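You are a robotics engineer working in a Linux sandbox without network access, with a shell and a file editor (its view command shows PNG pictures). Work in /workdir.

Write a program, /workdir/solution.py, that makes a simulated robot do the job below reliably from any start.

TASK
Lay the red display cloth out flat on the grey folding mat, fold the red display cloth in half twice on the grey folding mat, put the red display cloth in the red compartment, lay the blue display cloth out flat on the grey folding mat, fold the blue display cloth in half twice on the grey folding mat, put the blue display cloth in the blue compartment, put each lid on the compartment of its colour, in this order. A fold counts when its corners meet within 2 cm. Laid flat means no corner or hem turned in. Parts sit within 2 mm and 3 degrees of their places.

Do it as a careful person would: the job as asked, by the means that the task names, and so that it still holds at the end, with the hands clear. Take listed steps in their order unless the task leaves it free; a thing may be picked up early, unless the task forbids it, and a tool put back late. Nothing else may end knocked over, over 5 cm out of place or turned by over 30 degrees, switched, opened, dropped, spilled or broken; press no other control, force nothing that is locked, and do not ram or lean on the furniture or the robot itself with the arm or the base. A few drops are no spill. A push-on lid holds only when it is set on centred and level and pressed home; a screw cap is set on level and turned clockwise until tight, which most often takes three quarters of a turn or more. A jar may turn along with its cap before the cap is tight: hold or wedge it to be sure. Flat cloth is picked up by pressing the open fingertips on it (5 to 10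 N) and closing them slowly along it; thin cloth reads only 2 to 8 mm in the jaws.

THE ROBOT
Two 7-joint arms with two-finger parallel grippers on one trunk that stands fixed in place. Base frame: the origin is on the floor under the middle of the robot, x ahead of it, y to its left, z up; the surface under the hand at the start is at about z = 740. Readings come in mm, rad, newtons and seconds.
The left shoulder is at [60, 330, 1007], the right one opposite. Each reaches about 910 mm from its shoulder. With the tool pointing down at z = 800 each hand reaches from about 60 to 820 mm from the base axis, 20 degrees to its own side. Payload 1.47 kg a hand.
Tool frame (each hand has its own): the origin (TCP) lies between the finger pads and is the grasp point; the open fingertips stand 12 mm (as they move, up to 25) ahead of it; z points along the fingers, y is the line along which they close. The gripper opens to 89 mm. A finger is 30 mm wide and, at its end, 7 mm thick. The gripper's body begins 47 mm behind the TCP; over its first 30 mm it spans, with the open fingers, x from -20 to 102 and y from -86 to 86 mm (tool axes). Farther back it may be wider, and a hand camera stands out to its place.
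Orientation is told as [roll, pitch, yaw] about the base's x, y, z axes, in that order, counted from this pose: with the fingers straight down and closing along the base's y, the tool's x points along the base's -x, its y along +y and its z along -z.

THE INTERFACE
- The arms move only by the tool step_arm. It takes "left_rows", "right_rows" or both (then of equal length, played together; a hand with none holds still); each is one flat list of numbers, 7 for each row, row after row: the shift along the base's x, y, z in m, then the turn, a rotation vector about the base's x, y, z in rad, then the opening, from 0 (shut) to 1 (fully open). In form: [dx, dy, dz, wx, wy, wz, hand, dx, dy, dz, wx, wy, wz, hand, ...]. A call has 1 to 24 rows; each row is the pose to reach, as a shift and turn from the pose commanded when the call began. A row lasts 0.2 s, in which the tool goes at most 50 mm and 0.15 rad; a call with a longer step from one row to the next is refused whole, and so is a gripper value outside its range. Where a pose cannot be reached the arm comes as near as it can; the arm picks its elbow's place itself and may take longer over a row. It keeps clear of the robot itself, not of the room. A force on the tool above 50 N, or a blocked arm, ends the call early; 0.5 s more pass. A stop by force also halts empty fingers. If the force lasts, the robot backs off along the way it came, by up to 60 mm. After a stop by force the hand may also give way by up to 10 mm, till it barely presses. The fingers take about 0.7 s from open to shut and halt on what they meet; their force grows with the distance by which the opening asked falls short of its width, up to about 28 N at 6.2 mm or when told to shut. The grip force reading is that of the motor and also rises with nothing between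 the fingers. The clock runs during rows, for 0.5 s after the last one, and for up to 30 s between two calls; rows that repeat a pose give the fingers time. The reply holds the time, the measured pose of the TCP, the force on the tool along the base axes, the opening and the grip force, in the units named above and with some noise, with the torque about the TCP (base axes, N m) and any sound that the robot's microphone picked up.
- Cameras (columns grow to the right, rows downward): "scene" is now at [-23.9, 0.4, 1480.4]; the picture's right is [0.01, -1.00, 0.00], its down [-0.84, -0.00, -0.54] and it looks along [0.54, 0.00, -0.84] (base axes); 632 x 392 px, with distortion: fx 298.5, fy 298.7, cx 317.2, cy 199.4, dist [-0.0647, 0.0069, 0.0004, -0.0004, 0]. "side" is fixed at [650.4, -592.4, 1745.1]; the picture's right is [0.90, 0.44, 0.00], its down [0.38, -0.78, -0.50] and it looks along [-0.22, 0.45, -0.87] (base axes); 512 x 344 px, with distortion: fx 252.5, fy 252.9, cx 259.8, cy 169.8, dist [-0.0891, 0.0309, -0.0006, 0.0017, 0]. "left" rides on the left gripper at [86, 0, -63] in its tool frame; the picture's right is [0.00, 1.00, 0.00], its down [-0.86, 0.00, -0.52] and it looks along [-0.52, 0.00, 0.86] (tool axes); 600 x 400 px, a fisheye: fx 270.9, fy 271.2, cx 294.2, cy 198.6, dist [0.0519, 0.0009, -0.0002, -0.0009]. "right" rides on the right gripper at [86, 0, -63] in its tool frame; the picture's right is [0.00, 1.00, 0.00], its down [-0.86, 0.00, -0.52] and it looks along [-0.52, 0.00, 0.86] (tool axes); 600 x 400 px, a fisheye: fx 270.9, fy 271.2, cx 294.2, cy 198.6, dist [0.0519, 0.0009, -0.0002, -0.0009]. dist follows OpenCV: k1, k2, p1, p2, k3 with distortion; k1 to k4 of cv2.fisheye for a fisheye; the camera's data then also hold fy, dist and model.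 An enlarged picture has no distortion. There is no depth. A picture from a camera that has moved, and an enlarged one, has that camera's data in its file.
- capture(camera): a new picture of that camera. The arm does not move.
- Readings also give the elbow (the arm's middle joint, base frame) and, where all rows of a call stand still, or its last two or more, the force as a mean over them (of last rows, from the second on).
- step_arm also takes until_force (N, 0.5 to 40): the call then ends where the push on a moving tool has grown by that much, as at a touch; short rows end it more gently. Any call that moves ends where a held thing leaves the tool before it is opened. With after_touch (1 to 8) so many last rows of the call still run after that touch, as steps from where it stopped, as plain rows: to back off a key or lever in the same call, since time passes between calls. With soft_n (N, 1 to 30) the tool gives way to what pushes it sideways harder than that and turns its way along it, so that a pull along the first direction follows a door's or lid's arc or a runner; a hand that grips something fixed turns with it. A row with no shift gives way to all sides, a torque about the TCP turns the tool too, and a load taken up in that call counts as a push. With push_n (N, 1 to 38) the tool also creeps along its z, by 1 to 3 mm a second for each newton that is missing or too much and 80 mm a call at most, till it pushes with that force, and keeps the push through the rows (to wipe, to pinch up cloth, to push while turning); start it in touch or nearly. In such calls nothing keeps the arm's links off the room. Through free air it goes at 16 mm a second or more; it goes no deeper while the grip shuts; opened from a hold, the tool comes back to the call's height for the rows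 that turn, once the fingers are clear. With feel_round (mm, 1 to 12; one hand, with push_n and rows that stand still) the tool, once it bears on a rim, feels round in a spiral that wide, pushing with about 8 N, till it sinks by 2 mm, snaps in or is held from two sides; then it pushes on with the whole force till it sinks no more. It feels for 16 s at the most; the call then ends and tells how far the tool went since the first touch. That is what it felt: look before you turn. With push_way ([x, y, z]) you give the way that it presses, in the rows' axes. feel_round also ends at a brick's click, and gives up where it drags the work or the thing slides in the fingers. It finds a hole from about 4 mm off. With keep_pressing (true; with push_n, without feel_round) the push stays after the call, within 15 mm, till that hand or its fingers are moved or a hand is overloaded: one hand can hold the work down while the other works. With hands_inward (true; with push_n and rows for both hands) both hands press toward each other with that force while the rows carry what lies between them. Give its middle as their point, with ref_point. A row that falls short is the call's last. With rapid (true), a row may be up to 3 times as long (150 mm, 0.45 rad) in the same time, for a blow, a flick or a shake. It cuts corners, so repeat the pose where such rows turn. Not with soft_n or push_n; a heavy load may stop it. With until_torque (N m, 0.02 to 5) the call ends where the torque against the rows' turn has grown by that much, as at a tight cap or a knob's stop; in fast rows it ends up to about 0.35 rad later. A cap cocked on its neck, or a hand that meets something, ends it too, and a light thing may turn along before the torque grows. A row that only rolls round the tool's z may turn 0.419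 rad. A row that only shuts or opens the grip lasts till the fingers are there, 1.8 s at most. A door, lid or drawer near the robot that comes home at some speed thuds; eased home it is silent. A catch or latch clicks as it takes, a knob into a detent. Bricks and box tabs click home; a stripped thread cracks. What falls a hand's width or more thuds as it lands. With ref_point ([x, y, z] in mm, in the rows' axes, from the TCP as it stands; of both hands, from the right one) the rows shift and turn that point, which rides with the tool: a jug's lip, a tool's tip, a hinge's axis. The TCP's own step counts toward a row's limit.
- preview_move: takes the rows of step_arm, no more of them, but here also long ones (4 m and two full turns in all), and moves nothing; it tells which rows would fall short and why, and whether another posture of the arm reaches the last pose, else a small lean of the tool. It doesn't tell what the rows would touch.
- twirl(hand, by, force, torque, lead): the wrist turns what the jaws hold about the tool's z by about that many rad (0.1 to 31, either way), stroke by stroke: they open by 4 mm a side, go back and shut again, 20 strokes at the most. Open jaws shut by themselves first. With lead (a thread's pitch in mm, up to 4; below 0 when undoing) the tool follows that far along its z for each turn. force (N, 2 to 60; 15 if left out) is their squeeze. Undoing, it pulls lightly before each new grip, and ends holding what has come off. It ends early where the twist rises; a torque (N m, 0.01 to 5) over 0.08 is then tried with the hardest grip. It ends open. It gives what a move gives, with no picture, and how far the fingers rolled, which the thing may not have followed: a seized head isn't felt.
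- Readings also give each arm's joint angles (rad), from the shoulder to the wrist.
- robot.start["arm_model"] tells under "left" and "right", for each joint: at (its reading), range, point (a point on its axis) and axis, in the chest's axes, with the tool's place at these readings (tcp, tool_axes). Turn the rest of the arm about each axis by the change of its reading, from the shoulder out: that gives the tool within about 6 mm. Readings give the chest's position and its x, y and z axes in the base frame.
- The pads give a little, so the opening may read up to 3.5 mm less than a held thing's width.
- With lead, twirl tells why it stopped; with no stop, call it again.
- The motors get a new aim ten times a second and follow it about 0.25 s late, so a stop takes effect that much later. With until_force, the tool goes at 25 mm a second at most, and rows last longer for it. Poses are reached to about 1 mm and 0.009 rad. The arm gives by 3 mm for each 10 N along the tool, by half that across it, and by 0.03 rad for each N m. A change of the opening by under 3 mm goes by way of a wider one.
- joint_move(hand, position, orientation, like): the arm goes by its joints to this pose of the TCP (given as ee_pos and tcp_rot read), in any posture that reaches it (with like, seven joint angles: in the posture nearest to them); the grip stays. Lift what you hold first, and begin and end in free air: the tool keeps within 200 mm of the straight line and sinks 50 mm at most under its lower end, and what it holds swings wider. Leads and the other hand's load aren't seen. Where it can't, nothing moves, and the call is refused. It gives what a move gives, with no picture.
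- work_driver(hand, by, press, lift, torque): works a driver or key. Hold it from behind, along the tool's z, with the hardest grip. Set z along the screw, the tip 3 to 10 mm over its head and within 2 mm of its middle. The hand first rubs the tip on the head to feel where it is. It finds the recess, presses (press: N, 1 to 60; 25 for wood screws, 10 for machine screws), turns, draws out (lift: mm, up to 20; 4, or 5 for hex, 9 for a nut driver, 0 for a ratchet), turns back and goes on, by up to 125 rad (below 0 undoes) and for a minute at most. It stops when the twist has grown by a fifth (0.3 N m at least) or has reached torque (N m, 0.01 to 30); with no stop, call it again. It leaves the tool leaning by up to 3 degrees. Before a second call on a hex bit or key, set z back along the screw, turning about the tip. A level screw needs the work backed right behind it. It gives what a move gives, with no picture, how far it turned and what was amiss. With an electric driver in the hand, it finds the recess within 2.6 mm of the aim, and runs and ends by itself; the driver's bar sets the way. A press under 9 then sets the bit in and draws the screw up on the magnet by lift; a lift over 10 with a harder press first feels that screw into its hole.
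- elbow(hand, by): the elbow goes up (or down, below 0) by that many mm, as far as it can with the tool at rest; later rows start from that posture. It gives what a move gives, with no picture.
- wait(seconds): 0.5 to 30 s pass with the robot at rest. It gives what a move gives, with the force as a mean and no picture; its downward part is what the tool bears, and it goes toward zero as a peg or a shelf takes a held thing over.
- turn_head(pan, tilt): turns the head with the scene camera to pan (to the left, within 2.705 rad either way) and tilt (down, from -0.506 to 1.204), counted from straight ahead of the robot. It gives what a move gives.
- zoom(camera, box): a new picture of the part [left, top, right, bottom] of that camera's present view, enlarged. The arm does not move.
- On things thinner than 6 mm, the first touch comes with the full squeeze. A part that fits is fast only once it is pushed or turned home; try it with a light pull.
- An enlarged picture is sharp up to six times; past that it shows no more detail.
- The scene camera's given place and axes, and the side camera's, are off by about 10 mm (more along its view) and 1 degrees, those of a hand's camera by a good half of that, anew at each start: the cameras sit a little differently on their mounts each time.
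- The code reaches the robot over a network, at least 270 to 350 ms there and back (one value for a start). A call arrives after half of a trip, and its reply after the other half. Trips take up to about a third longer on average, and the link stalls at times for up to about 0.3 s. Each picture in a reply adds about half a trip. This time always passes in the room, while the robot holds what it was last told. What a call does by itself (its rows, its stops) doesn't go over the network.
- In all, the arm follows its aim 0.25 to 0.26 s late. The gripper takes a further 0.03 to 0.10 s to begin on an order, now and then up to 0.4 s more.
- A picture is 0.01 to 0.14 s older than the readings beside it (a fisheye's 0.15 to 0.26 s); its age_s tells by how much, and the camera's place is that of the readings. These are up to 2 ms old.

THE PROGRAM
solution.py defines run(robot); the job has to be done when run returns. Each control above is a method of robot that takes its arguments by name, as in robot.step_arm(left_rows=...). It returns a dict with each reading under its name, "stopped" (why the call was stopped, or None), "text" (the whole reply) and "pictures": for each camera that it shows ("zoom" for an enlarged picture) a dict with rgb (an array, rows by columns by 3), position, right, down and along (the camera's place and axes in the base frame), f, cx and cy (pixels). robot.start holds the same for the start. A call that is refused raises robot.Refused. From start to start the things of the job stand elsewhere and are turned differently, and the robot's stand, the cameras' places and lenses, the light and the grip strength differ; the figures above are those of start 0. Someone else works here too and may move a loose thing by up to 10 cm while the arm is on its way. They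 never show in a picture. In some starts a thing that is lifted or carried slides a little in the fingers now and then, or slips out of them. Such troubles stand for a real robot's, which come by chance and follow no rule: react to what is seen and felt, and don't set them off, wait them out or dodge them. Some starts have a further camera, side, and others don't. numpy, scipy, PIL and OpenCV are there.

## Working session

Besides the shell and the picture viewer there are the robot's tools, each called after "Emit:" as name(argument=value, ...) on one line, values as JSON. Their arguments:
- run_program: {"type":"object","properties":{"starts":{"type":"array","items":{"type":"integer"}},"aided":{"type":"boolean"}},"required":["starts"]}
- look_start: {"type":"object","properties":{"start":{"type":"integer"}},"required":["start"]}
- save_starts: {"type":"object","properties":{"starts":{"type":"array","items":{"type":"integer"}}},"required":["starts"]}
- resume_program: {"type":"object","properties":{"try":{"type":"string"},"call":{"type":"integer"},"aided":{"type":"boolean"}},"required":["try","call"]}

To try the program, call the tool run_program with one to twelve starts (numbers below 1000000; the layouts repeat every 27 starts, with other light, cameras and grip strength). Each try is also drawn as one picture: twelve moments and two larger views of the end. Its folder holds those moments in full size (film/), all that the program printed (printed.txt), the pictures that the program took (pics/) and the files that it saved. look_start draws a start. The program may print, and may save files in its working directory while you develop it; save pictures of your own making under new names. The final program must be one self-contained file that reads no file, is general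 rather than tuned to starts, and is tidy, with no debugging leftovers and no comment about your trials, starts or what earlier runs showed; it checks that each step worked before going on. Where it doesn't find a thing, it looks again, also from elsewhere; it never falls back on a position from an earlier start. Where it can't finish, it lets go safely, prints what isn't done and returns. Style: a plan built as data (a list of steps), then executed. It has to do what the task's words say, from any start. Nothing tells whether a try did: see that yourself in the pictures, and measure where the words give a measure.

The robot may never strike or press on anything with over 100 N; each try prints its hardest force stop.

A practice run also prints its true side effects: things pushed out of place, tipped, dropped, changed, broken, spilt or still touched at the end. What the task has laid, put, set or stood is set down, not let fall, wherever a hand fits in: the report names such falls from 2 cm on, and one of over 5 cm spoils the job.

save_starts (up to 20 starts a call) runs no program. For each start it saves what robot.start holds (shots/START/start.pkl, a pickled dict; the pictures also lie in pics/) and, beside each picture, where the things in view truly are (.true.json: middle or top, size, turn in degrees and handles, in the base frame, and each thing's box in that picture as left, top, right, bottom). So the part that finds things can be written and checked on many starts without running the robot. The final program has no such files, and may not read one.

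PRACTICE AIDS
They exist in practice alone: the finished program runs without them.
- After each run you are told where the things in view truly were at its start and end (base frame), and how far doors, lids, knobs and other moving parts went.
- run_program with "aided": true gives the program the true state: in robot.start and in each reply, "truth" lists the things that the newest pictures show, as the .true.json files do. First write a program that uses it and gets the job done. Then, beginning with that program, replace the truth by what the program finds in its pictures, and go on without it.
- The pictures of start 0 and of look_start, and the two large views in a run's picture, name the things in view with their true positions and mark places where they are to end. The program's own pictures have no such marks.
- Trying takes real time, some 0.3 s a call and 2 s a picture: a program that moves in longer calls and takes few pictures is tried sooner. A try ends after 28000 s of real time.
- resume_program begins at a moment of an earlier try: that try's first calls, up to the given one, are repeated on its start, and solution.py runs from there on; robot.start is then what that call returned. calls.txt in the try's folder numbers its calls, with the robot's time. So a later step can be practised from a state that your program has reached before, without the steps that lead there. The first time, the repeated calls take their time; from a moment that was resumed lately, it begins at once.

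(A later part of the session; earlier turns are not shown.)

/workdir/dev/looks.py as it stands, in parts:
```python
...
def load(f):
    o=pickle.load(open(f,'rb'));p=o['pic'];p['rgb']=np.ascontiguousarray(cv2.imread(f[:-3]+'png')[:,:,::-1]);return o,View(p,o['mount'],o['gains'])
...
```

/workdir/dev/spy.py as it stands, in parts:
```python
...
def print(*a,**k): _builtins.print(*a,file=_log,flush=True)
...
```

```bash
cd /workdir; for s in 0 2 16; do echo == $s; cat runs/008_start$s/log.txt | cut -c1-200 | head -50; done
```

```text
== 0
#1 survey  r2 t3.5 | L n10 [480.5,398.3,1065.1] F[0,0,0] w88.8 g0 j-0.2,1.4,-1.8 | R n10 [479.9,-399.3,1067.9] F[0,-1,0] w88.8 g0 j-0.1,1.4,-1.9
#2 head_views<survey capture['scene'] r3 t
#3 survey zoom['scene'] r5 t
#4 look_down<survey  r7 t7.7 | L n9 [387.5,58.9,1076.9] F[-1,0,0] w88.8 g0 j-0.1,1.4,-1.8 | R n9 [437.1,-305.7,965.5] F[0,0,0] w88.8 g0 j-0.1,1.1,-1.7
#5 look_down<survey zoom['left'] r8 t
#6 look_down<survey  r11 t12.5 | L n16 [487.9,61.8,1075.4] F[0,-1,0] w88.8 g0 j0.1,1.6,-0.1 | R n16 [437.0,-305.8,965.6] F[-1,0,-1] w88.8 g0 j-0.1,1.1,-1.7
#7 look_down<survey zoom['left'] r13 t
#8 look_down<survey  r15 t17.7 | L n15 [446.1,151.2,1073.9] F[0,0,0] w88.8 g0 j0.0,1.4,1.9 | R n15 [437.2,-306.8,965.7] F[0,0,1] w88.8 g0 j-0.1,1.1,-1.7
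#9 look_down<survey zoom['left'] r19 t
#10 look_down<survey  r23 t22.0 | L n10 [435.9,493.0,964.7] F[0,0,0] w88.8 g0 j-0.3,1.1,1.3 | R n10 [382.6,110.7,1073.4] F[-1,-2,0] w88.8 g0 j-0.1,1.4,-1.8
#11 look_down<survey zoom['right'] r24 t
#12 look_down<survey  r27 t27.2 | L n15 [436.0,494.3,965.2] F[0,0,0] w88.8 g0 j-0.3,1.1,1.3 | R n15 [452.9,111.5,1067.2] F[1,0,0] w88.8 g0 j0.0,1.5,-0.0
#13 look_down<survey zoom['right'] r29 t
#14 look_down<survey  r32 t31.7 | L n15 [436.1,494.4,965.1] F[0,0,1] w88.8 g0 j-0.3,1.1,1.3 | R n15 [460.5,38.1,1075.2] F[0,0,0] w88.8 g0 j0.2,1.4,1.8
#15 look_down<survey zoom['right'] r33 t
   CAL err [-1.6 -0.3] -0.5 [0.99 0.96 0.95 0.99 0.99 0.98 0.99] {'scene': [-5.0, -1.5, 11.3, 2.3, -12.6, -20.4], 'right': [0.0, -6.1, -0.6, 7.0, 8.3, -12.2], 'left': [-0.7, -1.6, -2.8, 4.4, -0.3, -6.
#16 survey  r37 t36.3 | L n10 [419.4,172.6,783.5] F[0,0,-1] w29.9 g0 j0.1,0.5,1.7 | R n10 [420.2,-23.1,779.5] F[0,0,0] w30.4 g0 j0.2,0.6,2.0
#17 survey [3] r39 t39.4 | L n15 [421.6,171.6,767.0] F[-1,0,1] w29.9 g0 j0.2,0.5,1.7 !! stopped in row 10 (left hand): the force on the tool changed by as much as was asked; the commanded pose now lie
#18 survey  r40 t40.4 | L n1 [421.2,171.5,779.3] F[0,0,0] w29.9 g0 j0.1,0.5,1.7
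#19 survey [3] r42 t43.5 | R n15 [419.6,-23.3,766.7] F[0,1,0] w30.4 g0 j0.2,0.6,1.9 !! stopped in row 10 (right hand): the force on the tool changed by as much as was asked; the commanded pose now lie
#20 survey  r44 t44.5 | R n1 [419.8,-18.4,778.4] F[0,0,0] w30.4 g0 j0.2,0.6,2.0
   HEIGHT {'left': -1.0439479706843713, 'right': -1.3439479706830753}
#21 clear_view<see_box  r46 t48.2 | L n14 [436.6,285.6,1095.2] F[0,-1,0] w88.4 g0 j-0.2,1.5,1.7 | R n14 [438.1,-512.4,1098.5] F[0,1,0] w88.3 g0 j-0.3,1.5,1.2
#22 head_views<overviews turn_head[0.19,1.03] r47 t49.7
#23 head_views<overviews capture['scene'] r49 t
#24 look_down<see_box  r52 t53.3 | L n9 [423.3,202.3,966.0] F[0,0,0] w88.4 g0 j-0.1,1.1,1.9 | R n9 [422.8,-133.2,1035.6] F[0,-1,0] w88.3 g0 j-0.2,1.5,2.3
#25 look_down<see_box zoom['right'] r53 t
   BOXFIT [ 2.33  3.28 -0.  ] 1.0
   BOX err [-0.8  0.9] -0.6
   LIDFIT [ 341.6 -196.   771.6] tilt 0.1 seen 1.00 ('err', array([-250.4,  215. ,   19.6]), 13.5, 0)
#26 head_views<overviews capture['scene'] r54 t
#27 look_down<see_lid  r57 t58.1 | L n12 [479.1,202.1,966.6] F[0,0,0] w88.4 g0 j-0.1,1.1,1.7 | R n12 [525.0,-407.9,954.3] F[1,0,0] w88.3 g0 j-0.4,0.7,0.3
#28 look_down<see_lid zoom['right'] r58 t
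   LID err [-1.7 -0.3] -0.7
#29 take_lid<put_lid  r60 t60.8 | R n5 [590.3,-410.9,811.4] F[0,-1,0] w60.5 g0 j0.6,0.9,-0.4
#30 take_lid<put_lid capture['right'] r64 t
   LIDFIT [ 591.4 -411.1  751.3] tilt 0.1 seen 0.90 ('err', array([-0.6, -0.1, -0.7]), -0.7, 0)
#31 take_lid<put_lid  r66 t65.1 | R n9 [592.0,-412.7,778.8] F[0,0,-1] w25.6 g28 j0.6,0.8,-0.4
#32 carry_lid<take_lid  r67 t66.5 | R n2 [592.6,-411.2,790.7] F[0,0,-2] w25.6 g27 j0.6,0.8,-0.4
#33 carry_lid<seat_lid  r71 t70.5 | R n16 [335.0,-196.8,859.9] F[0,0,-1] w25.6 g27 j-0.4,0.8,0.7
#34 box_stands<seat_lid zoom['scene'] r71 t
   BOXFIT [-4.25 -3.31 -0.  ] 0.67
#35 look_down<see_box  r76 t76.5 | L n22 [425.8,-131.0,1034.2] F[1,0,0] w88.4 g0 j0.3,1.1,-0.9 | R n22 [422.8,-596.9,962.3] F[0,0,-1] w25.6 g27 j-0.6,1.3,-0.2
#36 look_down<see_box zoom['left'] r78 t
   BOXFIT [-0.29 -1.4   0.  ] 1.0
   BOX err [-1.1 -0.5] -0.5
#37 seat_lid<put_lid  r82 t82.5 | L n22 [480.6,200.2,966.4] F[0,0,0] w88.4 g0 j-0.0,1.1,1.7 | R n22 [335.5,-196.9,862.0] F[0,-1,-2] w25.6 g27 j-0.4,0.8,0.7
#38 seat_lid<put_lid capture['right'] r84 t
   LIDFIT [ 335.4 -196.8  834.8] tilt 0.2 seen 0.85 ('err', array([ 0.4,  0.2, -0.2]), -0.9, 0)
#39 carry_lid<seat_lid  r85 t84.2 | R n1 [335.5,-197.3,862.7] F[0,0,-2] w25.6 g27 j-0.4,0.8,0.7
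== 2
#1 survey  r2 t2.7 | L n10 [479.1,401.7,1065.7] F[0,0,0] w88.9 g0 j-0.1,1.4,-1.9 | R n10 [480.5,-401.0,1065.9] F[0,0,0] w88.6 g0 j-0.3,1.4,-1.7
#2 head_views<survey capture['scene'] r3 t
#3 survey zoom['scene'] r5 t
#4 look_down<survey  r7 t6.8 | L n9 [612.3,45.5,1075.9] F[1,0,0] w88.9 g0 j-0.0,1.6,-1.9 | R n9 [479.2,-313.6,964.5] F[1,0,0] w88.6 g0 j-0.3,1.1,-1.6
#5 look_down<survey zoom['left'] r8 t
#6 look_down<survey  r10 t11.2 | L n15 [646.8,89.2,1058.3] F[0,1,-1] w88.9 g0 j0.2,1.4,-0.1 | R n15 [479.4,-313.4,964.8] F[0,1,0] w88.6 g0 j-0.3,1.1,-1.6
#7 look_down<survey zoom['left'] r11 t
#8 look_down<survey  r14 t15.7 | L n16 [652.1,144.9,1074.0] F[1,1,0] w88.9 g0 j0.5,1.6,1.7 | R n16 [479.1,-313.3,964.8] F[0,0,0] w88.6 g0 j-0.3,1.1,-1.6
#9 look_down<survey zoom['left'] r15 t
#10 look_down<survey  r17 t19.1 | L n10 [480.1,485.0,966.5] F[0,0,0] w88.9 g0 j-0.1,1.1,1.4 | R n10 [560.9,88.7,1079.1] F[0,0,-1] w88.6 g0 j0.3,1.4,-2.0
#11 look_down<survey zoom['right'] r19 t
#12 look_down<survey  r22 t23.4 | L n15 [480.0,485.1,966.5] F[0,1,0] w88.9 g0 j-0.1,1.1,1.4 | R n15 [621.2,62.9,1050.7] F[0,0,0] w88.6 g0 j0.6,1.4,-0.2
#13 look_down<survey zoom['right'] r23 t
#14 look_down<survey  r26 t27.9 | L n15 [480.1,485.1,966.5] F[-1,0,-1] w88.9 g0 j-0.1,1.1,1.4 | R n15 [623.7,-2.1,1079.9] F[1,0,0] w88.6 g0 j0.8,1.6,1.6
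#15 look_down<survey zoom['right'] r28 t
   CAL err [ 0.9 -1.2] 0.4 [1.   0.96 1.   1.   0.93 0.99 1.  ] {'scene': [9.5, 3.3, 23.5, 8.4, 11.4, -3.7], 'right': [-6.0, 7.2, 6.5, -2.0, -2.6, 11.0], 'left': [1.7, 4.2, -6.0, 0.7, -4.0, 12.3], 'si
#16 survey  r33 t32.7 | L n10 [534.1,168.2,779.7] F[-1,0,0] w29.8 g0 j0.4,0.7,1.4 | R n10 [538.3,-22.8,779.3] F[0,0,0] w29.9 g0 j1.0,1.1,1.4
#17 survey [3] r34 t35.4 | L n15 [535.2,168.6,767.1] F[0,1,1] w29.8 g0 j0.5,0.7,1.4 !! stopped in row 10 (left hand): the force on the tool changed by as much as was asked; the commanded pose now lies
#18 survey  r35 t36.4 | L n1 [534.5,169.2,778.4] F[0,0,0] w29.8 g0 j0.4,0.7,1.4
#19 survey [3] r37 t39.2 | R n15 [538.3,-22.6,766.9] F[0,-1,0] w29.9 g0 j1.0,1.0,1.4 !! stopped in row 10 (right hand): the force on the tool changed by as much as was asked; the commanded pose now li
#20 survey  r38 t40.3 | R n1 [536.1,-21.3,778.8] F[0,0,0] w29.9 g0 j1.0,1.0,1.4
   HEIGHT {'left': -0.9439479706843485, 'right': -1.1299479800176186}
#21 clear_view<see_box  r41 t44.6 | L n14 [479.3,284.8,1094.0] F[-1,1,0] w88.8 g0 j-0.2,1.5,1.7 | R n14 [482.5,-511.3,1094.5] F[0,0,0] w88.8 g0 j0.2,1.5,0.9
#22 head_views<overviews turn_head[0.13,0.85] r42 t46.0
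#23 head_views<overviews capture['scene'] r43 t
#24 look_down<overviews  r46 t49.8 | L n8 [478.4,204.7,964.7] F[-1,0,0] w88.8 g0 j-0.1,1.1,1.8 | R n8 [587.2,-161.3,1106.0] F[0,0,0] w88.8 g0 j0.3,1.3,0.7
#25 look_down<overviews capture['right'] r47 t
#26 look_down<see_box  r50 t53.9 | L n9 [478.7,203.2,964.4] F[0,0,0] w88.8 g0 j-0.1,1.1,1.8 | R n9 [626.2,-132.7,1036.0] F[1,0,0] w88.8 g0 j0.6,1.7,1.6
#27 look_down<see_box zoom['right'] r52 t
   BOXFIT [-0.05 -0.18  0.  ] 1.0
   BOX err [ 1.1 -0.5] 0.3
   LIDFIT [ 545.7 -203.   799. ] tilt 21.6 seen 0.75 ('err', array([-278.3,  219. ,   47. ]), -13.9, 0)
#28 head_views<overviews capture['scene'] r53 t
#29 look_down<overviews  r56 t56.9 | L n5 [479.6,199.7,964.6] F[0,0,0] w88.8 g0 j-0.1,1.1,1.8 | R n5 [587.5,-343.9,1103.2] F[0,1,0] w88.8 g0 j0.3,1.3,0.7
#30 look_down<overviews capture['right'] r57 t
#31 look_down<see_lid  r60 t59.9 | L n7 [479.6,199.6,964.8] F[1,0,0] w88.8 g0 j-0.1,1.1,1.8 | R n7 [764.7,-415.3,954.9] F[0,1,-1] w88.8 g0 j0.7,1.1,-0.3
#32 look_down<see_lid zoom['right'] r61 t
   LID err [ 0.6 -0.7] 0.4
#33 take_lid<put_lid  r62 t62.5 | R n5 [817.3,-422.8,814.5] F[0,-1,1] w60.3 g0 j0.7,1.0,-0.3
#34 take_lid<put_lid capture['right'] r64 t
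   LIDFIT [ 825.  -422.1  751.6] tilt 0.2 seen 0.81 ('err', array([ 1. , -0.1, -0.4]), 0.4, 0)
#35 take_lid<put_lid  r66 t66.2 | R n9 [819.3,-420.5,781.9] F[1,1,0] w25.9 g21 j0.8,1.0,-0.3
#36 carry_lid<take_lid  r68 t67.4 | R n2 [818.7,-422.1,792.9] F[-1,0,-2] w25.9 g21 j0.8,1.0,-0.3
#37 carry_lid<seat_lid  r72 t71.9 | R n18 [533.6,-193.7,865.9] F[0,-1,-2] w25.9 g21 j0.5,0.6,0.4
#38 box_stands<seat_lid zoom['scene'] r73 t
   BOXFIT [-2.28 -5.88  0.  ] 0.02
#39 look_down<see_box  r79 t78.1 | L n23 [600.5,-111.4,1030.2] F[0,1,0] w88.8 g0 j0.5,1.2,-1.1 | R n23 [472.8,-594.3,968.9] F[0,0,-2] w25.9 g21 j0.3,0.8,-0.4
#40 look_down<see_box zoom['left'] r81 t
   BOXFIT [ 0.1  -0.28  0.  ] 1.0
   BOX err [ 1.2 -0.8] 0.4
== 16
#1 survey  r2 t2.7 | L n10 [479.0,400.2,1066.4] F[0,0,0] w88.9 g0 j-0.1,1.4,-1.9 | R n10 [479.6,-400.7,1066.4] F[0,0,0] w88.9 g0 j0.0,1.4,2.0
#2 head_views<survey turn_head[0.0,0.94] r3 t4.2
#3 head_views<survey capture['scene'] r4 t
#4 survey zoom['scene'] r5 t
#5 look_down<survey  r8 t9.2 | L n11 [528.0,-94.4,1078.3] F[0,0,1] w88.9 g0 j0.0,1.5,-1.9 | R n11 [480.3,-476.7,966.4] F[1,1,-1] w88.9 g0 j0.0,1.1,1.8
#6 look_down<survey zoom['left'] r9 t
#7 look_down<survey  r13 t14.6 | L n16 [573.1,-62.1,1053.8] F[0,0,0] w88.9 g0 j0.3,1.3,-0.1 | R n16 [480.0,-477.9,966.6] F[-1,-1,0] w88.9 g0 j0.0,1.1,1.8
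#8 look_down<survey zoom['left'] r15 t
#9 look_down<survey  r18 t19.2 | L n16 [592.3,-10.4,1076.5] F[0,1,0] w88.9 g0 j0.5,1.6,1.7 | R n16 [480.2,-477.8,966.6] F[0,1,0] w88.9 g0 j0.0,1.1,1.8
#10 look_down<survey zoom['left'] r19 t
#11 look_down<survey  r21 t22.9 | L n8 [480.0,320.3,966.5] F[-1,0,0] w88.9 g0 j-0.3,1.1,1.6 | R n8 [593.6,-137.2,1075.8] F[0,0,0] w88.9 g0 j-0.1,1.5,2.0
#12 look_down<survey zoom['right'] r23 t
#13 look_down<survey  r25 t28.3 | L n16 [479.4,321.7,966.4] F[0,0,0] w88.9 g0 j-0.3,1.1,1.6 | R n16 [614.3,-67.9,1066.6] F[-1,0,0] w88.9 g0 j-0.4,1.6,0.2
#14 look_down<survey zoom['right'] r27 t
#15 look_down<survey  r29 t32.6 | L n15 [479.6,322.0,966.4] F[0,0,-1] w88.9 g0 j-0.3,1.1,1.6 | R n15 [546.7,-40.3,1074.1] F[0,0,0] w88.9 g0 j-0.6,1.6,-1.6
#16 look_down<survey zoom['right'] r30 t
   CAL err [-0.3 -0.9] 0.0 [1.   0.99 1.   1.   1.   0.97 0.96] {'scene': [0.7, 3.9, -9.3, -1.6, 14.6, -1.9], 'right': [-2.0, 0.6, -1.7, -0.3, -1.7, -7.1], 'left': [0.6, -3.3, 1.0, -5.4, -6.4, -1.3], 
#17 survey  r35 t40.6 | L n24 [484.2,76.0,874.9] F[0,0,0] w38.5 g0 j0.3,0.9,1.7 | R n24 [493.9,-137.9,892.1] F[0,0,0] w38.7 g0 j-0.1,0.9,1.4
#18 survey  r37 t43.3 | L n7 [484.6,34.2,779.7] F[0,0,0] w29.5 g0 j0.5,0.7,1.7 | R n7 [484.4,-155.1,780.3] F[0,1,0] w30.3 g0 j-0.4,0.6,2.1
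#19 survey [3] r38 t46.3 | L n15 [484.5,34.3,767.0] F[-1,0,0] w29.5 g0 j0.5,0.7,1.7 !! stopped in row 11 (left hand): the force on the tool changed by as much as was asked; the commanded pose now lies
#20 survey  r39 t47.3 | L n1 [485.0,35.5,778.3] F[0,0,0] w29.5 g0 j0.5,0.7,1.7
#21 survey [3] r41 t50.2 | R n15 [484.9,-155.6,767.1] F[0,1,0] w30.3 g0 j-0.4,0.6,2.1 !! stopped in row 10 (right hand): the force on the tool changed by as much as was asked; the commanded pose now l
#22 survey  r41 t51.3 | R n1 [483.9,-154.5,778.4] F[0,-1,0] w30.3 g0 j-0.4,0.6,2.1
   HEIGHT {'left': -1.1177395700441366, 'right': -0.9738958628028058}
#23 clear_view<see_box  r43 t55.0 | L n14 [480.5,201.0,1094.6] F[-1,0,0] w88.9 g0 j-0.2,1.5,1.8 | R n14 [479.3,-664.0,1094.3] F[0,0,0] w88.9 g0 j-0.0,1.5,0.7
#24 head_views<overviews turn_head[-0.11,0.9] r44 t56.4
#25 head_views<overviews capture['scene'] r45 t
#26 look_down<see_box  r47 t60.2 | L n9 [480.8,200.8,964.4] F[-1,0,1] w88.9 g0 j-0.1,1.1,1.8 | R n9 [574.3,-283.4,1034.8] F[0,0,0] w88.9 g0 j-0.4,1.4,1.9
#27 look_down<see_box zoom['right'] r48 t
   BOXFIT [-2.15  2.11  0.  ] 1.0
   BOX err [-0.3 -0.1] 0.0
   LIDFIT [ 492.8 -347.4  773. ] tilt 0.1 seen 1.00 ('err', array([-286.2,  254.6,   21. ]), -18.9, 0)
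#28 head_views<overviews capture['scene'] r49 t
#29 look_down<see_lid  r51 t64.0 | L n9 [480.7,200.8,964.4] F[0,-1,0] w88.9 g0 j-0.1,1.1,1.8 | R n9 [740.5,-594.8,955.1] F[0,0,0] w88.9 g0 j-0.5,1.1,0.2
#30 look_down<see_lid zoom['right'] r52 t
   LID err [-0.8 -1. ] 0.3
#31 take_lid<put_lid  r54 t66.6 | R n5 [772.1,-600.4,814.1] F[0,0,0] w60.2 g0 j-0.5,1.0,0.2
#32 take_lid<put_lid capture['right'] r57 t
   LIDFIT [ 778.  -602.9  751.6] tilt 0.1 seen 0.88 ('err', array([-1. , -0.9, -0.4]), 0.3, 0)
#33 take_lid<put_lid  r59 t71.3 | R n9 [771.4,-600.0,783.5] F[0,2,2] w25.4 g27 j-0.6,0.9,0.2
#34 carry_lid<take_lid  r60 t72.7 | R n2 [771.1,-599.8,794.4] F[-1,0,0] w25.4 g27 j-0.6,0.9,0.2
#35 carry_lid<seat_lid  r64 t77.2 | R n18 [481.1,-343.8,866.8] F[0,0,-3] w25.4 g27 j-0.1,0.5,0.8
#36 box_stands<seat_lid zoom['scene'] r65 t
   BOXFIT [-0.37 -1.78 -0.  ] 0.7
#37 seat_lid<put_lid capture['right'] r66 t
   LIDFIT [ 486.3 -348.6  835.2] tilt 0.1 seen 0.83 ('err', array([-0.7, -0.6, -0.8]), 0.4, 0)
#38 carry_lid<seat_lid  r68 t80.1 | R n5 [482.7,-341.3,830.8] F[0,0,-2] w25.4 g28 j-0.4,0.4,1.0
#39 seat_lid<put_lid capture['right'] r69 t
   LIDFIT [ 487.2 -346.4  798.5] tilt 0.1 seen 0.83 ('err', array([-0.8, -0.4, -0.5]), -0.1, 0)
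#40 carry_lid<seat_lid  r70 t81.7 | R n1 [482.6,-342.6,831.3] F[0,0,-2] w25.4 g27 j-0.4,0.4,1.0
```

```bash
cd /workdir; grep -A400 '^#39' runs/008_start0/log.txt | grep -E 'LIDFIT|\[8\]|BOX err|Setback|RESULT' | cut -c1-130 | head -70; grep -h CAL runs/008_start*/log.txt | cut -c1-40
```

```text
   LIDFIT [ 336.2 -196.9  835.2] tilt 0.3 seen 0.83 ('err', array([ 0.2,  0.1, -0.8]), -0.4, 0)
   LIDFIT [ 337.  -196.2  798. ] tilt 0.4 seen 0.85 ('err', array([ 0. ,  0.8, -1. ]), -0.4, 0)
   LIDFIT [ 335.4 -196.2  798.7] tilt 0.2 seen 0.85 ('err', array([ 0.4,  0.8, -0.3]), -0.4, 0)
   LIDFIT [ 335.4 -196.7  799.9] tilt 0.2 seen 0.85 ('err', array([ 0.4,  0.3, -1.1]), -0.4, 0)
#47 carry_lid<seat_lid [8] r96 t93.2 | R n10 [336.1,-197.3,819.0] F[1,0,-1] w25.6 g27 j-0.4,0.6,0.6 !! stopped in row 9 (right han
   LIDFIT [ 335.8 -197.1  791.5] tilt 1.5 seen 0.83 ('err', array([-0.2, -0.1, -0.5]), -0.6, 1)
   BOX err [-0.6 -1.2] -0.4
   LIDFIT [ 335.1 -199.4  832.7] tilt 0.5 seen 0.83 ('err', array([ 0.1,  0.6, -0.3]), -0.5, 1)
   LIDFIT [ 335.9 -195.5  836.6] tilt 0.0 seen 0.83 ('err', array([-0.1,  0.5, -0.4]), -0.5, 0)
   LIDFIT [ 334.4 -198.6  799.6] tilt 0.1 seen 0.83 ('err', array([ 0.4,  0.4, -0.4]), -0.5, 0)
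   LIDFIT [ 335.7 -196.2  799.4] tilt 0.1 seen 0.83 ('err', array([ 0.7, -0.2, -0.6]), -0.5, 0)
   LIDFIT [ 335.9 -198.3  798.5] tilt 0.1 seen 0.83 ('err', array([-0.1, -0.3, -0.5]), -0.5, 0)
   LIDFIT [ 335.  -197.5  799. ] tilt 0.4 seen 0.83 ('err', array([-0. ,  0.5, -1. ]), -0.5, 0)
#65 carry_lid<seat_lid [8] r126 t120.0 | R n10 [334.3,-196.9,818.8] F[0,-1,-2] w25.6 g27 j-0.4,0.6,0.7 !! stopped in row 9 (right 
   LIDFIT [ 335.5 -196.6  791.8] tilt 0.4 seen 0.83 ('err', array([ 0.5,  0.4, -1.2]), -0.6, 0)
   BOX err [-2.5 -0.4] -0.6
   LIDFIT [ 333.9 -195.9  788.5] tilt 0.2 seen 1.00 ('err', array([-2.1,  1.1, -1.5]), -0.5, 0)
   RESULT {'name': 'red box lid', 'centre': [336.0, -197.0, 794.0], 'size': [173.0, 173.0, 32.0], 'yaw': -180.0, 'tilt': 0, 'foot_
   BOX err [-2.1 -0.2] -0.5
   LIDFIT [ 505.1 -197.6  771.5] tilt 0.5 seen 1.00 ('err', array([159.1, 228.4,  19.5]), -5.4, 0)
   LIDFIT [ 346.  -426.8  751.4] tilt 0.1 seen 0.90 ('err', array([ 0. , -0.8, -0.6]), -0.5, 0)
   LIDFIT [ 510.1 -194.8  833.8] tilt 0.2 seen 0.85 ('err', array([ 0.1, -0.8, -0.2]), -0.9, 0)
   LIDFIT [ 509.5 -199.   799.5] tilt 0.3 seen 0.85 ('err', array([ 0.5, -1. , -0.5]), -0.4, 0)
   LIDFIT [ 509.8 -196.8  798.1] tilt 0.2 seen 0.85 ('err', array([-0.2, -0.8, -0.9]), -0.9, 0)
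   LIDFIT [ 509.  -197.8  799.4] tilt 0.2 seen 0.85 ('err', array([-0. ,  0.2, -0.6]), -0.4, 0)
   LIDFIT [ 510.4 -198.8  799.8] tilt 0.3 seen 0.85 ('err', array([ 0.4, -0.8, -0.2]), -0.4, 0)
#91 carry_lid<seat_lid [8] r169 t158.4 | R n10 [511.8,-198.5,818.9] F[2,0,1] w25.6 g26 j0.3,0.7,0.5 !! stopped in row 8 (right han
   LIDFIT [ 510.  -198.1  791.9] tilt 1.7 seen 0.85 ('err', array([-0. , -0.1, -1.1]), -0.5, 2)
   LIDFIT [ 509.4 -198.4  834.5] tilt 0.4 seen 0.85 ('err', array([-0.6, -0.4, -0.5]), -0.5, 0)
   LIDFIT [ 509.8 -197.5  798.2] tilt 0.1 seen 0.85 ('err', array([-0.2, -0.5, -0.8]), -0.6, 0)
   LIDFIT [ 509.6 -198.6  800.3] tilt 0.1 seen 0.85 ('err', array([-0.4, -0.6, -0.7]), -0.5, 0)
   LIDFIT [ 510.5 -197.6  798.5] tilt 0.1 seen 0.85 ('err', array([-0.5, -0.6, -0.5]), -0.6, 0)
   LIDFIT [ 509.5 -197.6  799.2] tilt 0.1 seen 0.85 ('err', array([-0.5, -0.6, -0.8]), -0.6, 0)
#105 carry_lid<seat_lid [8] r189 t173.3 | R n10 [510.9,-199.4,816.5] F[0,1,0] w25.6 g26 j0.3,0.7,0.5 !! stopped in row 10 (right h
   LIDFIT [ 509.8 -199.   789.3] tilt 0.0 seen 0.85 ('err', array([-0.2, -0. , -0.7]), -0.6, 0)
   BOX err [-2.4  0.6] -0.6
   LIDFIT [ 509.2 -198.7  788.3] tilt 0.2 seen 1.00 ('err', array([-0.8, -0.7, -1.7]), -0.3, 0)
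   RESULT {'name': 'blue box lid', 'centre': [510.0, -198.0, 794.0], 'size': [173.0, 173.0, 32.0], 'yaw': -180.0, 'tilt': 0, 'foot
   CAL err [-1.6 -0.3] -0.5 [0.99 0.96 0
   CAL err [ 0.1 -0.1] 0.7 [1.   1.   0.
   CAL err [-1.9  0.4] -0.6 [1.   0.94 0
   CAL err [ 0.2 -0.3] 0.7 [0.98 0.98 0.
   CAL err [-0.3 -0.9] 0.0 [1.   0.99 1.
   CAL err [ 0.9 -1.2] 0.4 [1.   0.96 1.
   CAL err [ 1.3 -0.6] 0.7 [1.   1.   0.
   CAL err [ 0.2 -1.4] -0.5 [0.99 0.97 0
   CAL err [ 0.9 -0.7] 0.1 [0.97 0.95 0.
   CAL err [0.7 1.5] -0.3 [1.   0.99 0.9
   CAL err [0. 1.] -0.1 [1.   1.   0.96 
   CAL err [-0.2  1.1] 0.2 [0.97 0.94 0.
```

```bash
cd /workdir; cat > dev/stat1.py <<'E'
import pickle,glob,re,collections,numpy as np,sys
res=collections.defaultdict(list)
for d in sorted(glob.glob('runs/008_start*')):
    try: L=pickle.load(open(d+'/looks.pkl','rb'))
    except: continue
    log=open(d+'/log.txt').read()
    print(d,len(L),collections.Counter(re.findall(r'Trying again: (.{0,50})',log)))
    for a,b in zip(L,L[1:]):
        if 'widths' not in a: continue
        res[a['variant'][0]]+=list(a['widths'].values())
for v,w in sorted(res.items()):
    w=np.array(w);print(v,len(w),'fail',(w<0.6).sum(),np.sort(w))
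E
python3 dev/stat1.py
```

```text
runs/008_start1 89 Counter({'the hands would meet.': 88})
runs/008_start13 10 Counter({'a move ended early: stopped in row 2 (right hand):': 1, 'the cloth is not in the fingers.': 1})
runs/008_start14 13 Counter({'the cloth is not in the fingers.': 2, 'a move ended early: stopped in row 2 (left hand): ': 1, 'a move ended early: stopped in row 2 (right hand):': 1})
runs/008_start3 15 Counter({'a move ended early: out of reach.': 4, 'the cloth is not in the fingers.': 2})
runs/008_start4 51 Counter({'a move ended early: out of reach.': 44, 'the cloth is not in the fingers.': 2, 'a move ended early: stopped in row 2 (left hand): ': 1, 'a move ended early: stopped in row 11 (left hand):': 1})
runs/008_start5 33 Counter({'the hands would meet.': 23, 'the cloth is not in the fingers.': 5, 'a move ended early: stopped in row 10 (right hand)': 1})
runs/008_start6 17 Counter({'the cloth is not in the fingers.': 6, 'a move ended early: out of reach.': 4, 'a move ended early: stopped in row 2 (right hand):': 1})
runs/008_start7 18 Counter({'the cloth is not in the fingers.': 5, 'a move ended early: out of reach.': 5, 'the hands would meet.': 2, 'a move ended early: stopped in row 2 (left hand): ': 1, 'a move ended early: stopped in row 14 (left hand):': 1})
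runs/008_start9 53 Counter({'a move ended early: out of reach.': 43, 'the cloth is not in the fingers.': 6, 'a move ended early: stopped in row 10 (left hand):': 1})
A 76 fail 7 [ 0.   0.   0.   0.   0.   0.1  0.2  1.3  1.5  1.5  1.5  1.6  1.9  1.9
  2.   2.   2.1  2.1  2.4  2.4  2.5  2.6  2.6  2.8  3.1  7.  33.7 34.1
 38.1 38.3 38.4 38.4 38.5 38.5 38.6 38.7 38.8 38.8 38.8 38.8 38.9 38.9
 39.2 39.3 42.6 42.6 42.7 43.  43.2 43.4 43.4 43.5 43.6 43.7 43.7 43.8
 43.9 44.  44.2 44.4 88.  88.  88.  88.  88.  88.  88.  88.  88.  88.
 88.  88.  88.7 88.7 88.8 88.8]
B 58 fail 0 [ 1.5  1.6  1.8  1.9  2.   2.   2.   2.1  2.1  2.2  2.2  2.3  2.6  2.7
  2.8  2.9  3.  29.4 30.4 33.4 34.7 34.7 34.8 34.9 34.9 34.9 35.5 35.6
 35.7 35.7 35.7 39.3 39.5 39.5 39.8 39.8 39.8 40.5 40.7 40.8 40.8 88.
 88.  88.  88.  88.  88.  88.  88.  88.  88.  88.  88.  88.7 88.8 88.8
 88.8 88.8]
C 74 fail 0 [ 1.5  1.7  1.8  1.8  1.8  1.9  1.9  2.   2.1  2.2  2.3  2.4  2.5  2.5
  2.5  2.6  2.8  3.7  4.5  5.2  7.5  7.7 30.4 30.4 35.1 35.2 35.2 35.4
 35.4 35.5 35.6 35.7 35.9 35.9 39.5 39.6 39.9 40.  40.2 40.3 40.4 40.4
 40.6 40.7 40.9 40.9 40.9 41.2 41.3 41.3 88.  88.  88.  88.  88.  88.
 88.  88.  88.  88.  88.  88.  88.  88.  88.  88.  88.  88.  88.  88.
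 88.8 88.8 88.8 88.8]
D 67 fail 11 [ 0.   0.   0.   0.   0.   0.   0.1  0.2  0.3  0.3  0.3  1.2  1.4  1.6
  1.6  1.9  2.   2.3 17.1 17.2 22.8 22.9 22.9 23.2 23.3 23.3 23.3 23.4
 23.4 23.5 23.5 23.6 23.6 23.6 23.6 24.  28.6 28.6 29.  29.4 29.5 29.7
 29.7 29.7 29.8 29.9 29.9 29.9 30.  30.1 30.1 30.2 30.4 30.4 30.7 88.
 88.  88.  88.  88.  88.  88.  88.8 88.8 88.8 88.8 89. ]
E 69 fail 7 [ 0.   0.   0.   0.   0.   0.1  0.1  0.6  1.4  1.5  1.8  2.   2.   2.
  2.1  2.2  2.3  2.4  2.4  2.6  2.6  2.6  2.7  2.7  2.8  2.8  3.1  3.3
 32.2 32.3 36.5 36.8 36.8 36.9 36.9 36.9 37.1 37.1 37.2 37.4 37.7 37.9
 41.5 41.8 41.9 42.2 42.3 42.4 42.5 42.7 88.  88.  88.  88.  88.  88.
 88.  88.  88.  88.  88.  88.  88.  88.  88.  88.  88.8 88.8 88.8]
F 99 fail 26 [ 0.   0.   0.   0.   0.   0.   0.   0.   0.   0.   0.   0.   0.   0.
  0.   0.   0.1  0.1  0.1  0.1  0.1  0.1  0.2  0.3  0.3  0.4  1.6  1.7
  1.8  1.8  2.   2.3  2.5 16.6 16.7 17.2 23.1 23.1 23.1 23.1 23.1 23.2
 23.2 23.2 23.2 23.3 23.4 23.5 23.6 23.6 23.6 23.7 23.9 23.9 24.  24.
 24.2 24.5 28.6 28.8 28.9 29.1 29.3 29.4 29.4 29.4 29.5 30.  30.  30.
 30.1 30.2 30.2 30.2 30.2 30.3 88.  88.  88.  88.  88.  88.  88.  88.
 88.  88.  88.  88.  88.  88.  88.  88.  88.  88.  88.  88.  88.8 88.8
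 88.8]
```

```bash
cd /workdir; for s in 3 4 6 7 9; do echo == $s; grep -m1 -B4 -A1 'Trying again: a move ended early: out of reach' runs/008_start$s/log.txt | grep -v -E 'VARIANT|CLOTH|zoom|Trying' | cut -c1-420; done; for s in 1 5; do echo == $s;  grep -m1 -B5 -A2 'Trying again: the hands' runs/008_start$s/log.txt | cut -c1-250; done
```

```text
== 3
#100 pinch<lay_flat  r517 t273.0 | L n24 [732.0,142.8,860.0] F[0,0,0] w29.4 g0 j-0.8,1.5,2.1 | R n24 [747.8,-76.0,861.8] F[-1,0,0] w30.4 g0 j-1.5,1.5,2.1
#101 pinch<lay_flat  r517 t274.3 | L n2 [734.2,142.3,784.1] F[0,0,3] w29.4 g0 j-0.9,1.4,2.2 | R n2 [748.4,-75.9,789.5] F[0,0,0] w30.4 g0 j-1.6,1.5,2.1 !! right hand out of reach,approached as far as the arm can: row 2 (row 2: joint 1 at its end (1 is at the shoulder); short by 5.0 mm and 0.0 rad)
#102 let_go<lay_flat  r519 t275.9 | L n3 [733.2,142.1,784.8] F[0,-1,0] w45.1 g0 j-0.9,1.4,2.2 | R n3 [748.2,-76.1,791.5] F[0,-1,0] w45.3 g0 j-1.6,1.5,2.1
== 4
#84 pinch<lay_flat  r357 t214.2 | L n14 [392.4,179.2,894.3] F[-1,1,0] w29.4 g0 j-0.5,0.9,0.5 | R n14 [567.8,95.2,881.6] F[0,1,0] w29.0 g0 j-1.3,1.5,1.5 !! right hand out of reach,approached as far as the arm can: row 10 (row 10: joint 1 at its end (1 is at the shoulder); short by 6.0 mm and 0.017 rad)
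#85 let_go<lay_flat  r358 t216.1 | L n3 [392.8,179.5,897.8] F[0,-1,0] w44.8 g0 j-0.5,0.9,0.5 | R n3 [567.3,94.3,886.7] F[0,-1,0] w44.8 g0 j-1.3,1.5,1.5
== 6
#69 pinch<lay_flat  r346 t192.7 | L n18 [482.5,197.5,874.2] F[0,0,0] w33.4 g0 j0.2,0.9,-0.5 | R n18 [615.0,11.1,869.3] F[-1,0,0] w34.7 g0 j-1.3,1.7,1.9 !! right hand out of reach,approached as far as the arm can: row 14 (row 14: joint 1 at its end (1 is at the shoulder); short by 8.0 mm and 0.017 rad)
#70 let_go<lay_flat  r347 t194.2 | L n3 [482.8,197.3,877.7] F[0,0,0] w44.8 g0 j0.2,0.9,-0.5 | R n3 [614.8,11.2,872.6] F[1,0,0] w45.2 g0 j-1.3,1.7,1.9
== 7
#128 pinch<lay_flat  r636 t363.4 | L n2 [397.9,64.4,789.7] F[1,1,0] w2.5 g14 j-1.5,1.5,0.5
#130 drag_out<lay_flat  r646 t367.7 | L n14 [529.3,244.6,1143.2] F[-1,1,1] w2.9 g14 j-0.9,2.0,0.9 | R n14 [478.1,-520.9,966.4] F[-1,0,0] w88.6 g0 j-0.6,1.2,0.1
#131 drag_out<lay_flat  r654 t371.2 | L n13 [547.8,-77.6,817.6] F[-1,0,0] w2.9 g14 j-1.4,1.6,1.3 !! left hand out of reach,approached as far as the arm can: row 12 (row 12: joint 1 at its end (1 is at the shoulder); short by 20.0 mm and 0.0 rad)
#132 let_go<lay_flat  r656 t372.3 | L n1 [548.0,-77.2,817.9] F[1,0,1] w2.9 g14 j-1.4,1.6,1.3
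== 9
#111 pinch<lay_flat  r492 t273.3 | L n15 [593.9,-45.6,873.8] F[-1,0,0] w36.5 g0 j-1.4,1.6,1.0 | R n15 [403.4,-98.4,878.0] F[0,0,0] w36.9 g0 j-0.0,0.8,0.7 !! left hand out of reach,approached as far as the arm can: row 11 (row 11: joint 1 at its end (1 is at the shoulder); short by 25.0 mm and 0.07 rad)
#112 let_go<lay_flat  r492 t274.7 | L n3 [594.3,-45.5,876.4] F[0,1,0] w45.0 g0 j-1.4,1.6,1.0 | R n3 [404.1,-99.6,881.5] F[1,1,0] w45.8 g0 j-0.1,0.8,0.7
== 1
#33 release<drag_out  r111 t74.2 | L n7 [451.9,-190.6,802.1] F[0,0,0] w48.0 g0 j0.2,1.0,0.9
#34 look_down<see_cloth  r114 t79.0 | L n16 [444.6,373.1,967.8] F[-1,0,0] w88.0 g0 j-0.3,1.1,0.2 | R n16 [413.1,32.5,1065.6] F[0,0,-1] w88.9 g0 j0.7,1.7,1.4
#35 look_down<see_cloth zoom['right'] r116 t
   CLOTH red spread 0.30 sides [ 65. 191.  98. 210.] flat False TRUE 0.29 786.0 [[435, -90, 744], [411, 6, 743], [355, 23, 743], [419, -186, 743]]
   VARIANT E 1
Trying again: the hands would meet.
#36 let_go<lay_flat  r117 t81.8 | L n3 [442.7,373.7,969.4] F[0,0,0] w88.0 g0 j-0.3,1.1,0.2 | R n3 [413.2,32.6,1068.0] F[-1,1,0] w88.9 g0 j0.7,1.8,1.4
#37 look_down<see_cloth  r119 t85.0 | L n8 [362.4,141.5,1064.4] F[0,-1,1] w88.0 g0 j-0.3,1.2,0.9 | R n8 [430.0,-253.4,963.7] F[1,0,0] w88.9 g0 j0.7,1.3,0.7
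== 5
#100 look_down<see_cloth zoom['left'] r468 t
#101 look_down<see_cloth  r470 t262.3 | L n10 [432.2,369.2,967.8] F[1,1,0] w88.7 g0 j-0.6,1.3,-0.4 | R n10 [380.2,12.8,1060.8] F[0,-1,-1] w88.4 g0 j-0.3,1.4,1.8
#102 look_down<see_cloth zoom['right'] r471 t
   CLOTH red spread 0.48 sides [221. 249.  10. 340.] flat False TRUE 0.48 762.0 [[352, 135, 742], [522, -50, 743], [377, -214, 747], [485, 17, 743]]
   VARIANT A 0
Trying again: the hands would meet.
#103 let_go<lay_flat  r472 t265.1 | L n3 [430.7,367.6,968.6] F[1,-1,0] w88.7 g0 j-0.6,1.3,-0.4 | R n3 [381.8,11.5,1063.5] F[1,1,0] w88.4 g0 j-0.3,1.4,1.8
#104 look_down<see_cloth  r473 t267.4 | L n6 [373.5,215.3,1065.8] F[0,0,0] w88.7 g0 j-0.4,1.2,-0.1 | R n6 [413.4,-234.3,960.2] F[0,0,0] w88.4 g0 j-0.2,1.1,1.2
```

```bash
cd /workdir; python3 - <<'E'
import pickle,glob,numpy as np
s=pickle.load(open('shots/0/start.pkl','rb'))
for h in('left','right'):
    m=s['arm_model'][h]
    for k in m: print(h,k,m[k])
for d,h in(('008_start4','right'),('008_start9','left')):
  fs=sorted(glob.glob(f'runs/{d}/p*.pkl'))
  for f in fs[:36]:
    o=pickle.load(open(f,'rb'));r=o['reading']
    if 'look_down' in o['who']: print(f[-8:-4],r[h+'_ee_pos'],np.round(r[h+'_joint angles'],2),r[h+'_elbow'])
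E
```

```text
left at [1.04598, -0.57631, -0.57299, 2.10417, -0.30002, 1.53886, -2.58169]
left range [[-3.05433, 3.05433], [-2.02458, 2.05949], [-3.05433, 3.05433], [-0.05236, 3.15905], [-3.05433, 3.05433], [-1.65806, 3.10669], [-3.05433, 3.05433]]
left point [[60.0, 330.0, 0.0], [60.0, 330.0, 0.0], [-20.0, 468.2, 245.7], [23.2, 450.4, 269.7], [327.4, 286.8, 332.8], [327.4, 286.8, 332.8], [391.8, 246.4, 235.8]]
left axis [[0.0, 0.0, -1.0], [0.8654, 0.5011, 0.0], [0.2731, -0.4716, -0.8385], [0.4993, 0.8145, -0.2955], [-0.8469, 0.5308, 0.032], [0.5311, 0.8473, -0.0001], [0.0001, 0.0001, 1.0]]
left slides [False, False, False, False, False, False, False]
left tcp [391.8, 246.4, 86.0]
left tool_axes [[-1.0, 0.0, 0.0001], [0.0, 1.0, -0.0001], [-0.0001, -0.0001, -1.0]]
right at [0.80128, -0.25429, -0.13125, 1.99683, -0.03368, 1.39696, -2.46126]
right range [[-3.05433, 3.05433], [-2.02458, 2.05949], [-3.05433, 3.05433], [-0.05236, 3.15905], [-3.05433, 3.05433], [-1.65806, 3.10669], [-3.05433, 3.05433]]
right point [[60.0, -330.0, 0.0], [60.0, -330.0, 0.0], [8.7, -382.9, 283.6], [48.7, -351.5, 296.7], [323.1, -133.0, 313.8], [323.1, -133.0, 313.8], [382.2, -85.2, 216.8]]
right axis [[0.0, 0.0, 1.0], [-0.7183, 0.6957, 0.0], [-0.175, -0.1807, 0.9678], [-0.624, 0.7808, 0.0329], [0.7659, 0.6193, -0.1728], [-0.6288, 0.7776, -0.0002], [0.0002, -0.0001, -1.0]]
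right slides [False, False, False, False, False, False, False]
right tcp [382.2, -85.2, 67.0]
right tool_axes [[-1.0, 0.0002, -0.0002], [0.0002, 1.0, -0.0001], [0.0002, -0.0001, -1.0]]
p005 [479.2, -308.8, 965.9] [ 0.47 -0.18 -0.4   2.22 -0.08  1.09 -1.72] [64.6, -349.1, 1305.0]
p007 [479.4, -308.6, 966.1] [ 0.47 -0.18 -0.4   2.22 -0.08  1.09 -1.72] [64.6, -349.1, 1305.0]
p009 [479.4, -308.6, 966.1] [ 0.47 -0.18 -0.4   2.22 -0.08  1.09 -1.72] [64.6, -349.1, 1305.0]
p011 [425.0, 112.3, 1074.4] [ 0.89  0.32  0.03  1.32 -0.1   1.47 -1.86] [150.3, -215.8, 1268.8]
p013 [496.9, 108.4, 1066.4] [ 0.93  0.58 -0.25  0.96  0.14  1.61 -0.06] [194.1, -174.7, 1220.0]
p015 [500.3, 35.7, 1074.4] [ 1.1   0.36 -0.57  1.33  0.28  1.49  1.75] [151.8, -215.4, 1265.6]
p025 [424.8, -199.1, 964.9] [ 1.12 -0.36 -0.7   2.32 -0.26  1.11  1.96] [60.6, -404.0, 1293.9]
p034 [441.5, -274.7, 964.7] [ 1.04 -0.42 -0.81  2.33 -0.33  1.13  1.83] [50.8, -421.7, 1289.3]
p041 [431.0, -304.2, 961.4] [ 1.01 -0.49 -0.83  2.36 -0.39  1.16  1.43] [36.2, -441.0, 1280.8]
p043 [478.6, -278.1, 961.5] [ 1.13 -0.26 -0.94  2.21 -0.23  1.1   1.34] [82.3, -387.5, 1296.7]
p050 [432.3, -300.7, 961.3] [ 1.04 -0.5  -0.86  2.36 -0.41  1.16  1.45] [40.4, -445.0, 1282.2]
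p052 [478.6, -276.1, 961.9] [ 1.16 -0.27 -0.96  2.21 -0.26  1.1   1.36] [79.9, -393.2, 1299.4]
p059 [433.3, -301.6, 964.9] [ 1.1  -0.52 -0.89  2.34 -0.44  1.18  1.28] [45.0, -453.3, 1276.4]
p061 [480.4, -276.3, 965.0] [ 1.25 -0.3  -1.04  2.19 -0.28  1.13  1.19] [82.8, -399.5, 1295.5]
p070 [428.3, -310.0, 964.0] [ 1.12 -0.59 -0.92  2.36 -0.49  1.21  1.31] [38.9, -468.9, 1267.6]
p072 [480.3, -279.6, 965.5] [ 1.34 -0.36 -1.11  2.19 -0.35  1.14  1.24] [90.7, -419.4, 1291.0]
p083 [464.8, -327.0, 966.2] [ 2.43  0.28 -2.47  2.27  0.19  1.1   1.43] [50.6, -281.1, 1302.0]
p087 [480.0, -284.7, 965.5] [ 1.9  -1.31 -1.14  2.1  -1.12  1.79  1.23] [193.7, -578.1, 1103.8]
p091 [478.1, -282.6, 964.4] [ 1.91 -1.33 -1.13  2.11 -1.13  1.8   1.03] [197.8, -576.9, 1100.6]
p095 [478.2, -281.9, 965.1] [ 1.92 -1.34 -1.12  2.11 -1.13  1.82  1.  ] [197.8, -580.7, 1094.1]
p097 [477.8, -325.3, 965.2] [ 1.82 -1.38 -1.11  2.12 -1.15  1.85  0.91] [175.4, -593.3, 1085.8]
p101 [479.7, -282.5, 966.6] [ 1.9  -1.31 -1.13  2.11 -1.12  1.78  0.98] [194.9, -577.5, 1104.6]
p105 [479.5, -280.7, 964.9] [ 1.92 -1.35 -1.12  2.11 -1.14  1.82  1.  ] [200.5, -577.8, 1092.3]
p107 [480.5, -322.7, 963.4] [ 1.83 -1.38 -1.11  2.11 -1.16  1.85  0.92] [181.8, -590.5, 1086.5]
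p111 [477.5, -284.3, 965.2] [ 1.91 -1.35 -1.12  2.11 -1.14  1.83  0.99] [197.6, -580.7, 1091.8]
p115 [479.5, -285.1, 963.1] [ 1.9  -1.33 -1.13  2.11 -1.13  1.8   0.98] [195.5, -580.9, 1098.4]
p119 [479.2, -283.7, 965.2] [ 1.9  -1.32 -1.13  2.1  -1.12  1.8   0.97] [196.7, -578.1, 1102.1]
p121 [481.8, -324.2, 965.5] [ 1.82 -1.35 -1.12  2.1  -1.14  1.83  0.89] [177.5, -586.8, 1092.9]
p125 [479.1, -286.2, 965.0] [ 1.89 -1.3  -1.14  2.1  -1.11  1.79  0.96] [191.0, -578.7, 1108.2]
p129 [478.8, -286.6, 964.4] [ 1.91 -1.36 -1.12  2.1  -1.14  1.83  0.99] [197.1, -581.7, 1091.8]
p006 [434.9, -39.3, 1074.7] [ 1.26  0.16 -0.49  1.57 -0.01  1.41 -1.9 ] [112.5, 251.5, 1287.6]
p008 [520.6, -39.4, 1069.8] [ 1.14  0.58 -0.77  1.07  0.38  1.66 -0.2 ] [175.0, 170.1, 1231.0]
p010 [502.9, 42.3, 1074.0] [ 1.58  0.39 -1.3   1.54  0.46  1.5   1.6 ] [108.0, 203.1, 1273.3]
p012 [478.1, 384.6, 965.8] [ 2.03  0.26 -2.22  2.2   0.23  1.11  1.  ] [79.6, 273.8, 1297.6]
p014 [478.0, 385.2, 966.4] [ 2.03  0.26 -2.22  2.2   0.23  1.11  1.  ] [79.6, 273.8, 1297.6]
p016 [478.2, 385.2, 966.4] [ 2.03  0.26 -2.22  2.2   0.23  1.11  1.  ] [79.6, 273.8, 1297.6]
p025 [393.8, 192.9, 1064.0] [ 2.38  0.74 -2.19  2.09  0.31  1.5   1.44] [-36.1, 177.1, 1244.9]
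p032 [394.2, 161.6, 1062.4] [ 2.54  0.7  -2.23  2.13  0.28  1.4   1.22] [-53.5, 202.5, 1254.6]
p042 [372.1, 24.4, 1058.3] [ 2.79  0.61 -2.17  2.12  0.37  1.17  0.53] [-58.6, 238.6, 1263.2]
p048 [398.5, -28.8, 1063.7] [ 2.26  0.54 -1.65  1.73  0.28  1.39  1.26] [6.7, 184.1, 1257.2]
p054 [405.2, -25.4, 1064.6] [ 1.87  0.06 -0.98  1.75 -0.23  1.35  1.58] [92.6, 271.0, 1298.3]
p062 [426.8, 74.7, 1065.9] [ 1.51 -0.48 -0.77  2.16 -0.36  1.07  0.07] [89.7, 434.8, 1282.1]
p069 [397.4, -24.1, 1061.3] [ 1.53  0.01 -0.59  1.78 -0.28  1.35  1.6 ] [87.9, 284.2, 1298.3]
p076 [400.1, -23.2, 1061.5] [ 1.55  0.03 -0.62  1.77 -0.27  1.36  1.59] [93.0, 280.4, 1298.8]
p084 [406.3, -27.0, 1064.8] [ 1.66  0.06 -0.76  1.74 -0.25  1.36  1.57] [90.0, 273.7, 1299.5]
p095 [464.5, 391.0, 961.5] [ 1.27 -0.68 -1.19  2.22 -0.65  1.28 -1.19] [54.8, 504.2, 1246.7]
p110 [478.5, 383.6, 964.7] [ 2.27  0.2  -2.44  2.21  0.15  1.09 -1.82] [71.9, 293.2, 1302.9]
p114 [481.3, 345.6, 965.8] [ 1.77 -1.35 -1.12  2.1  -1.14  1.83  0.68] [163.6, 596.8, 1091.3]
p118 [481.4, 347.4, 966.4] [ 1.78 -1.38 -1.11  2.1  -1.16  1.85  0.86] [166.2, 597.0, 1086.9]
p122 [478.2, 348.4, 965.0] [ 1.77 -1.37 -1.11  2.11 -1.15  1.85  0.9 ] [164.6, 599.0, 1088.1]
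p126 [480.8, 344.4, 961.7] [ 1.79 -1.39 -1.11  2.11 -1.17  1.86  0.91] [167.6, 595.5, 1085.0]
p130 [477.4, 348.4, 968.5] [ 1.77 -1.39 -1.09  2.11 -1.15  1.86  0.9 ] [165.3, 600.1, 1081.5]
p134 [481.0, 341.3, 964.5] [ 1.8  -1.4  -1.1   2.1  -1.17  1.87  0.91] [168.9, 595.0, 1082.5]
p138 [477.7, 352.3, 962.2] [ 1.78 -1.43 -1.09  2.11 -1.18  1.89  0.9 ] [165.7, 598.0, 1072.0]
p142 [480.2, 350.4, 963.8] [ 1.8  -1.43 -1.09  2.1  -1.19  1.9   0.9 ] [167.8, 596.6, 1075.2]
p146 [478.7, 344.4, 966.2] [ 1.8  -1.42 -1.09  2.11 -1.18  1.89  0.92] [168.6, 598.7, 1073.5]
p150 [478.8, 351.2, 963.5] [ 1.78 -1.41 -1.1   2.11 -1.17  1.88  0.89] [162.5, 600.1, 1078.7]
```

```bash
cd /workdir; python3 dev/looks.py 200 10 runs/008_start13 runs/008_start14:0-125 runs/008_start3:0-100 runs/008_start7:0-125 runs/008_start9:0-110
```

```text
(no output)
```

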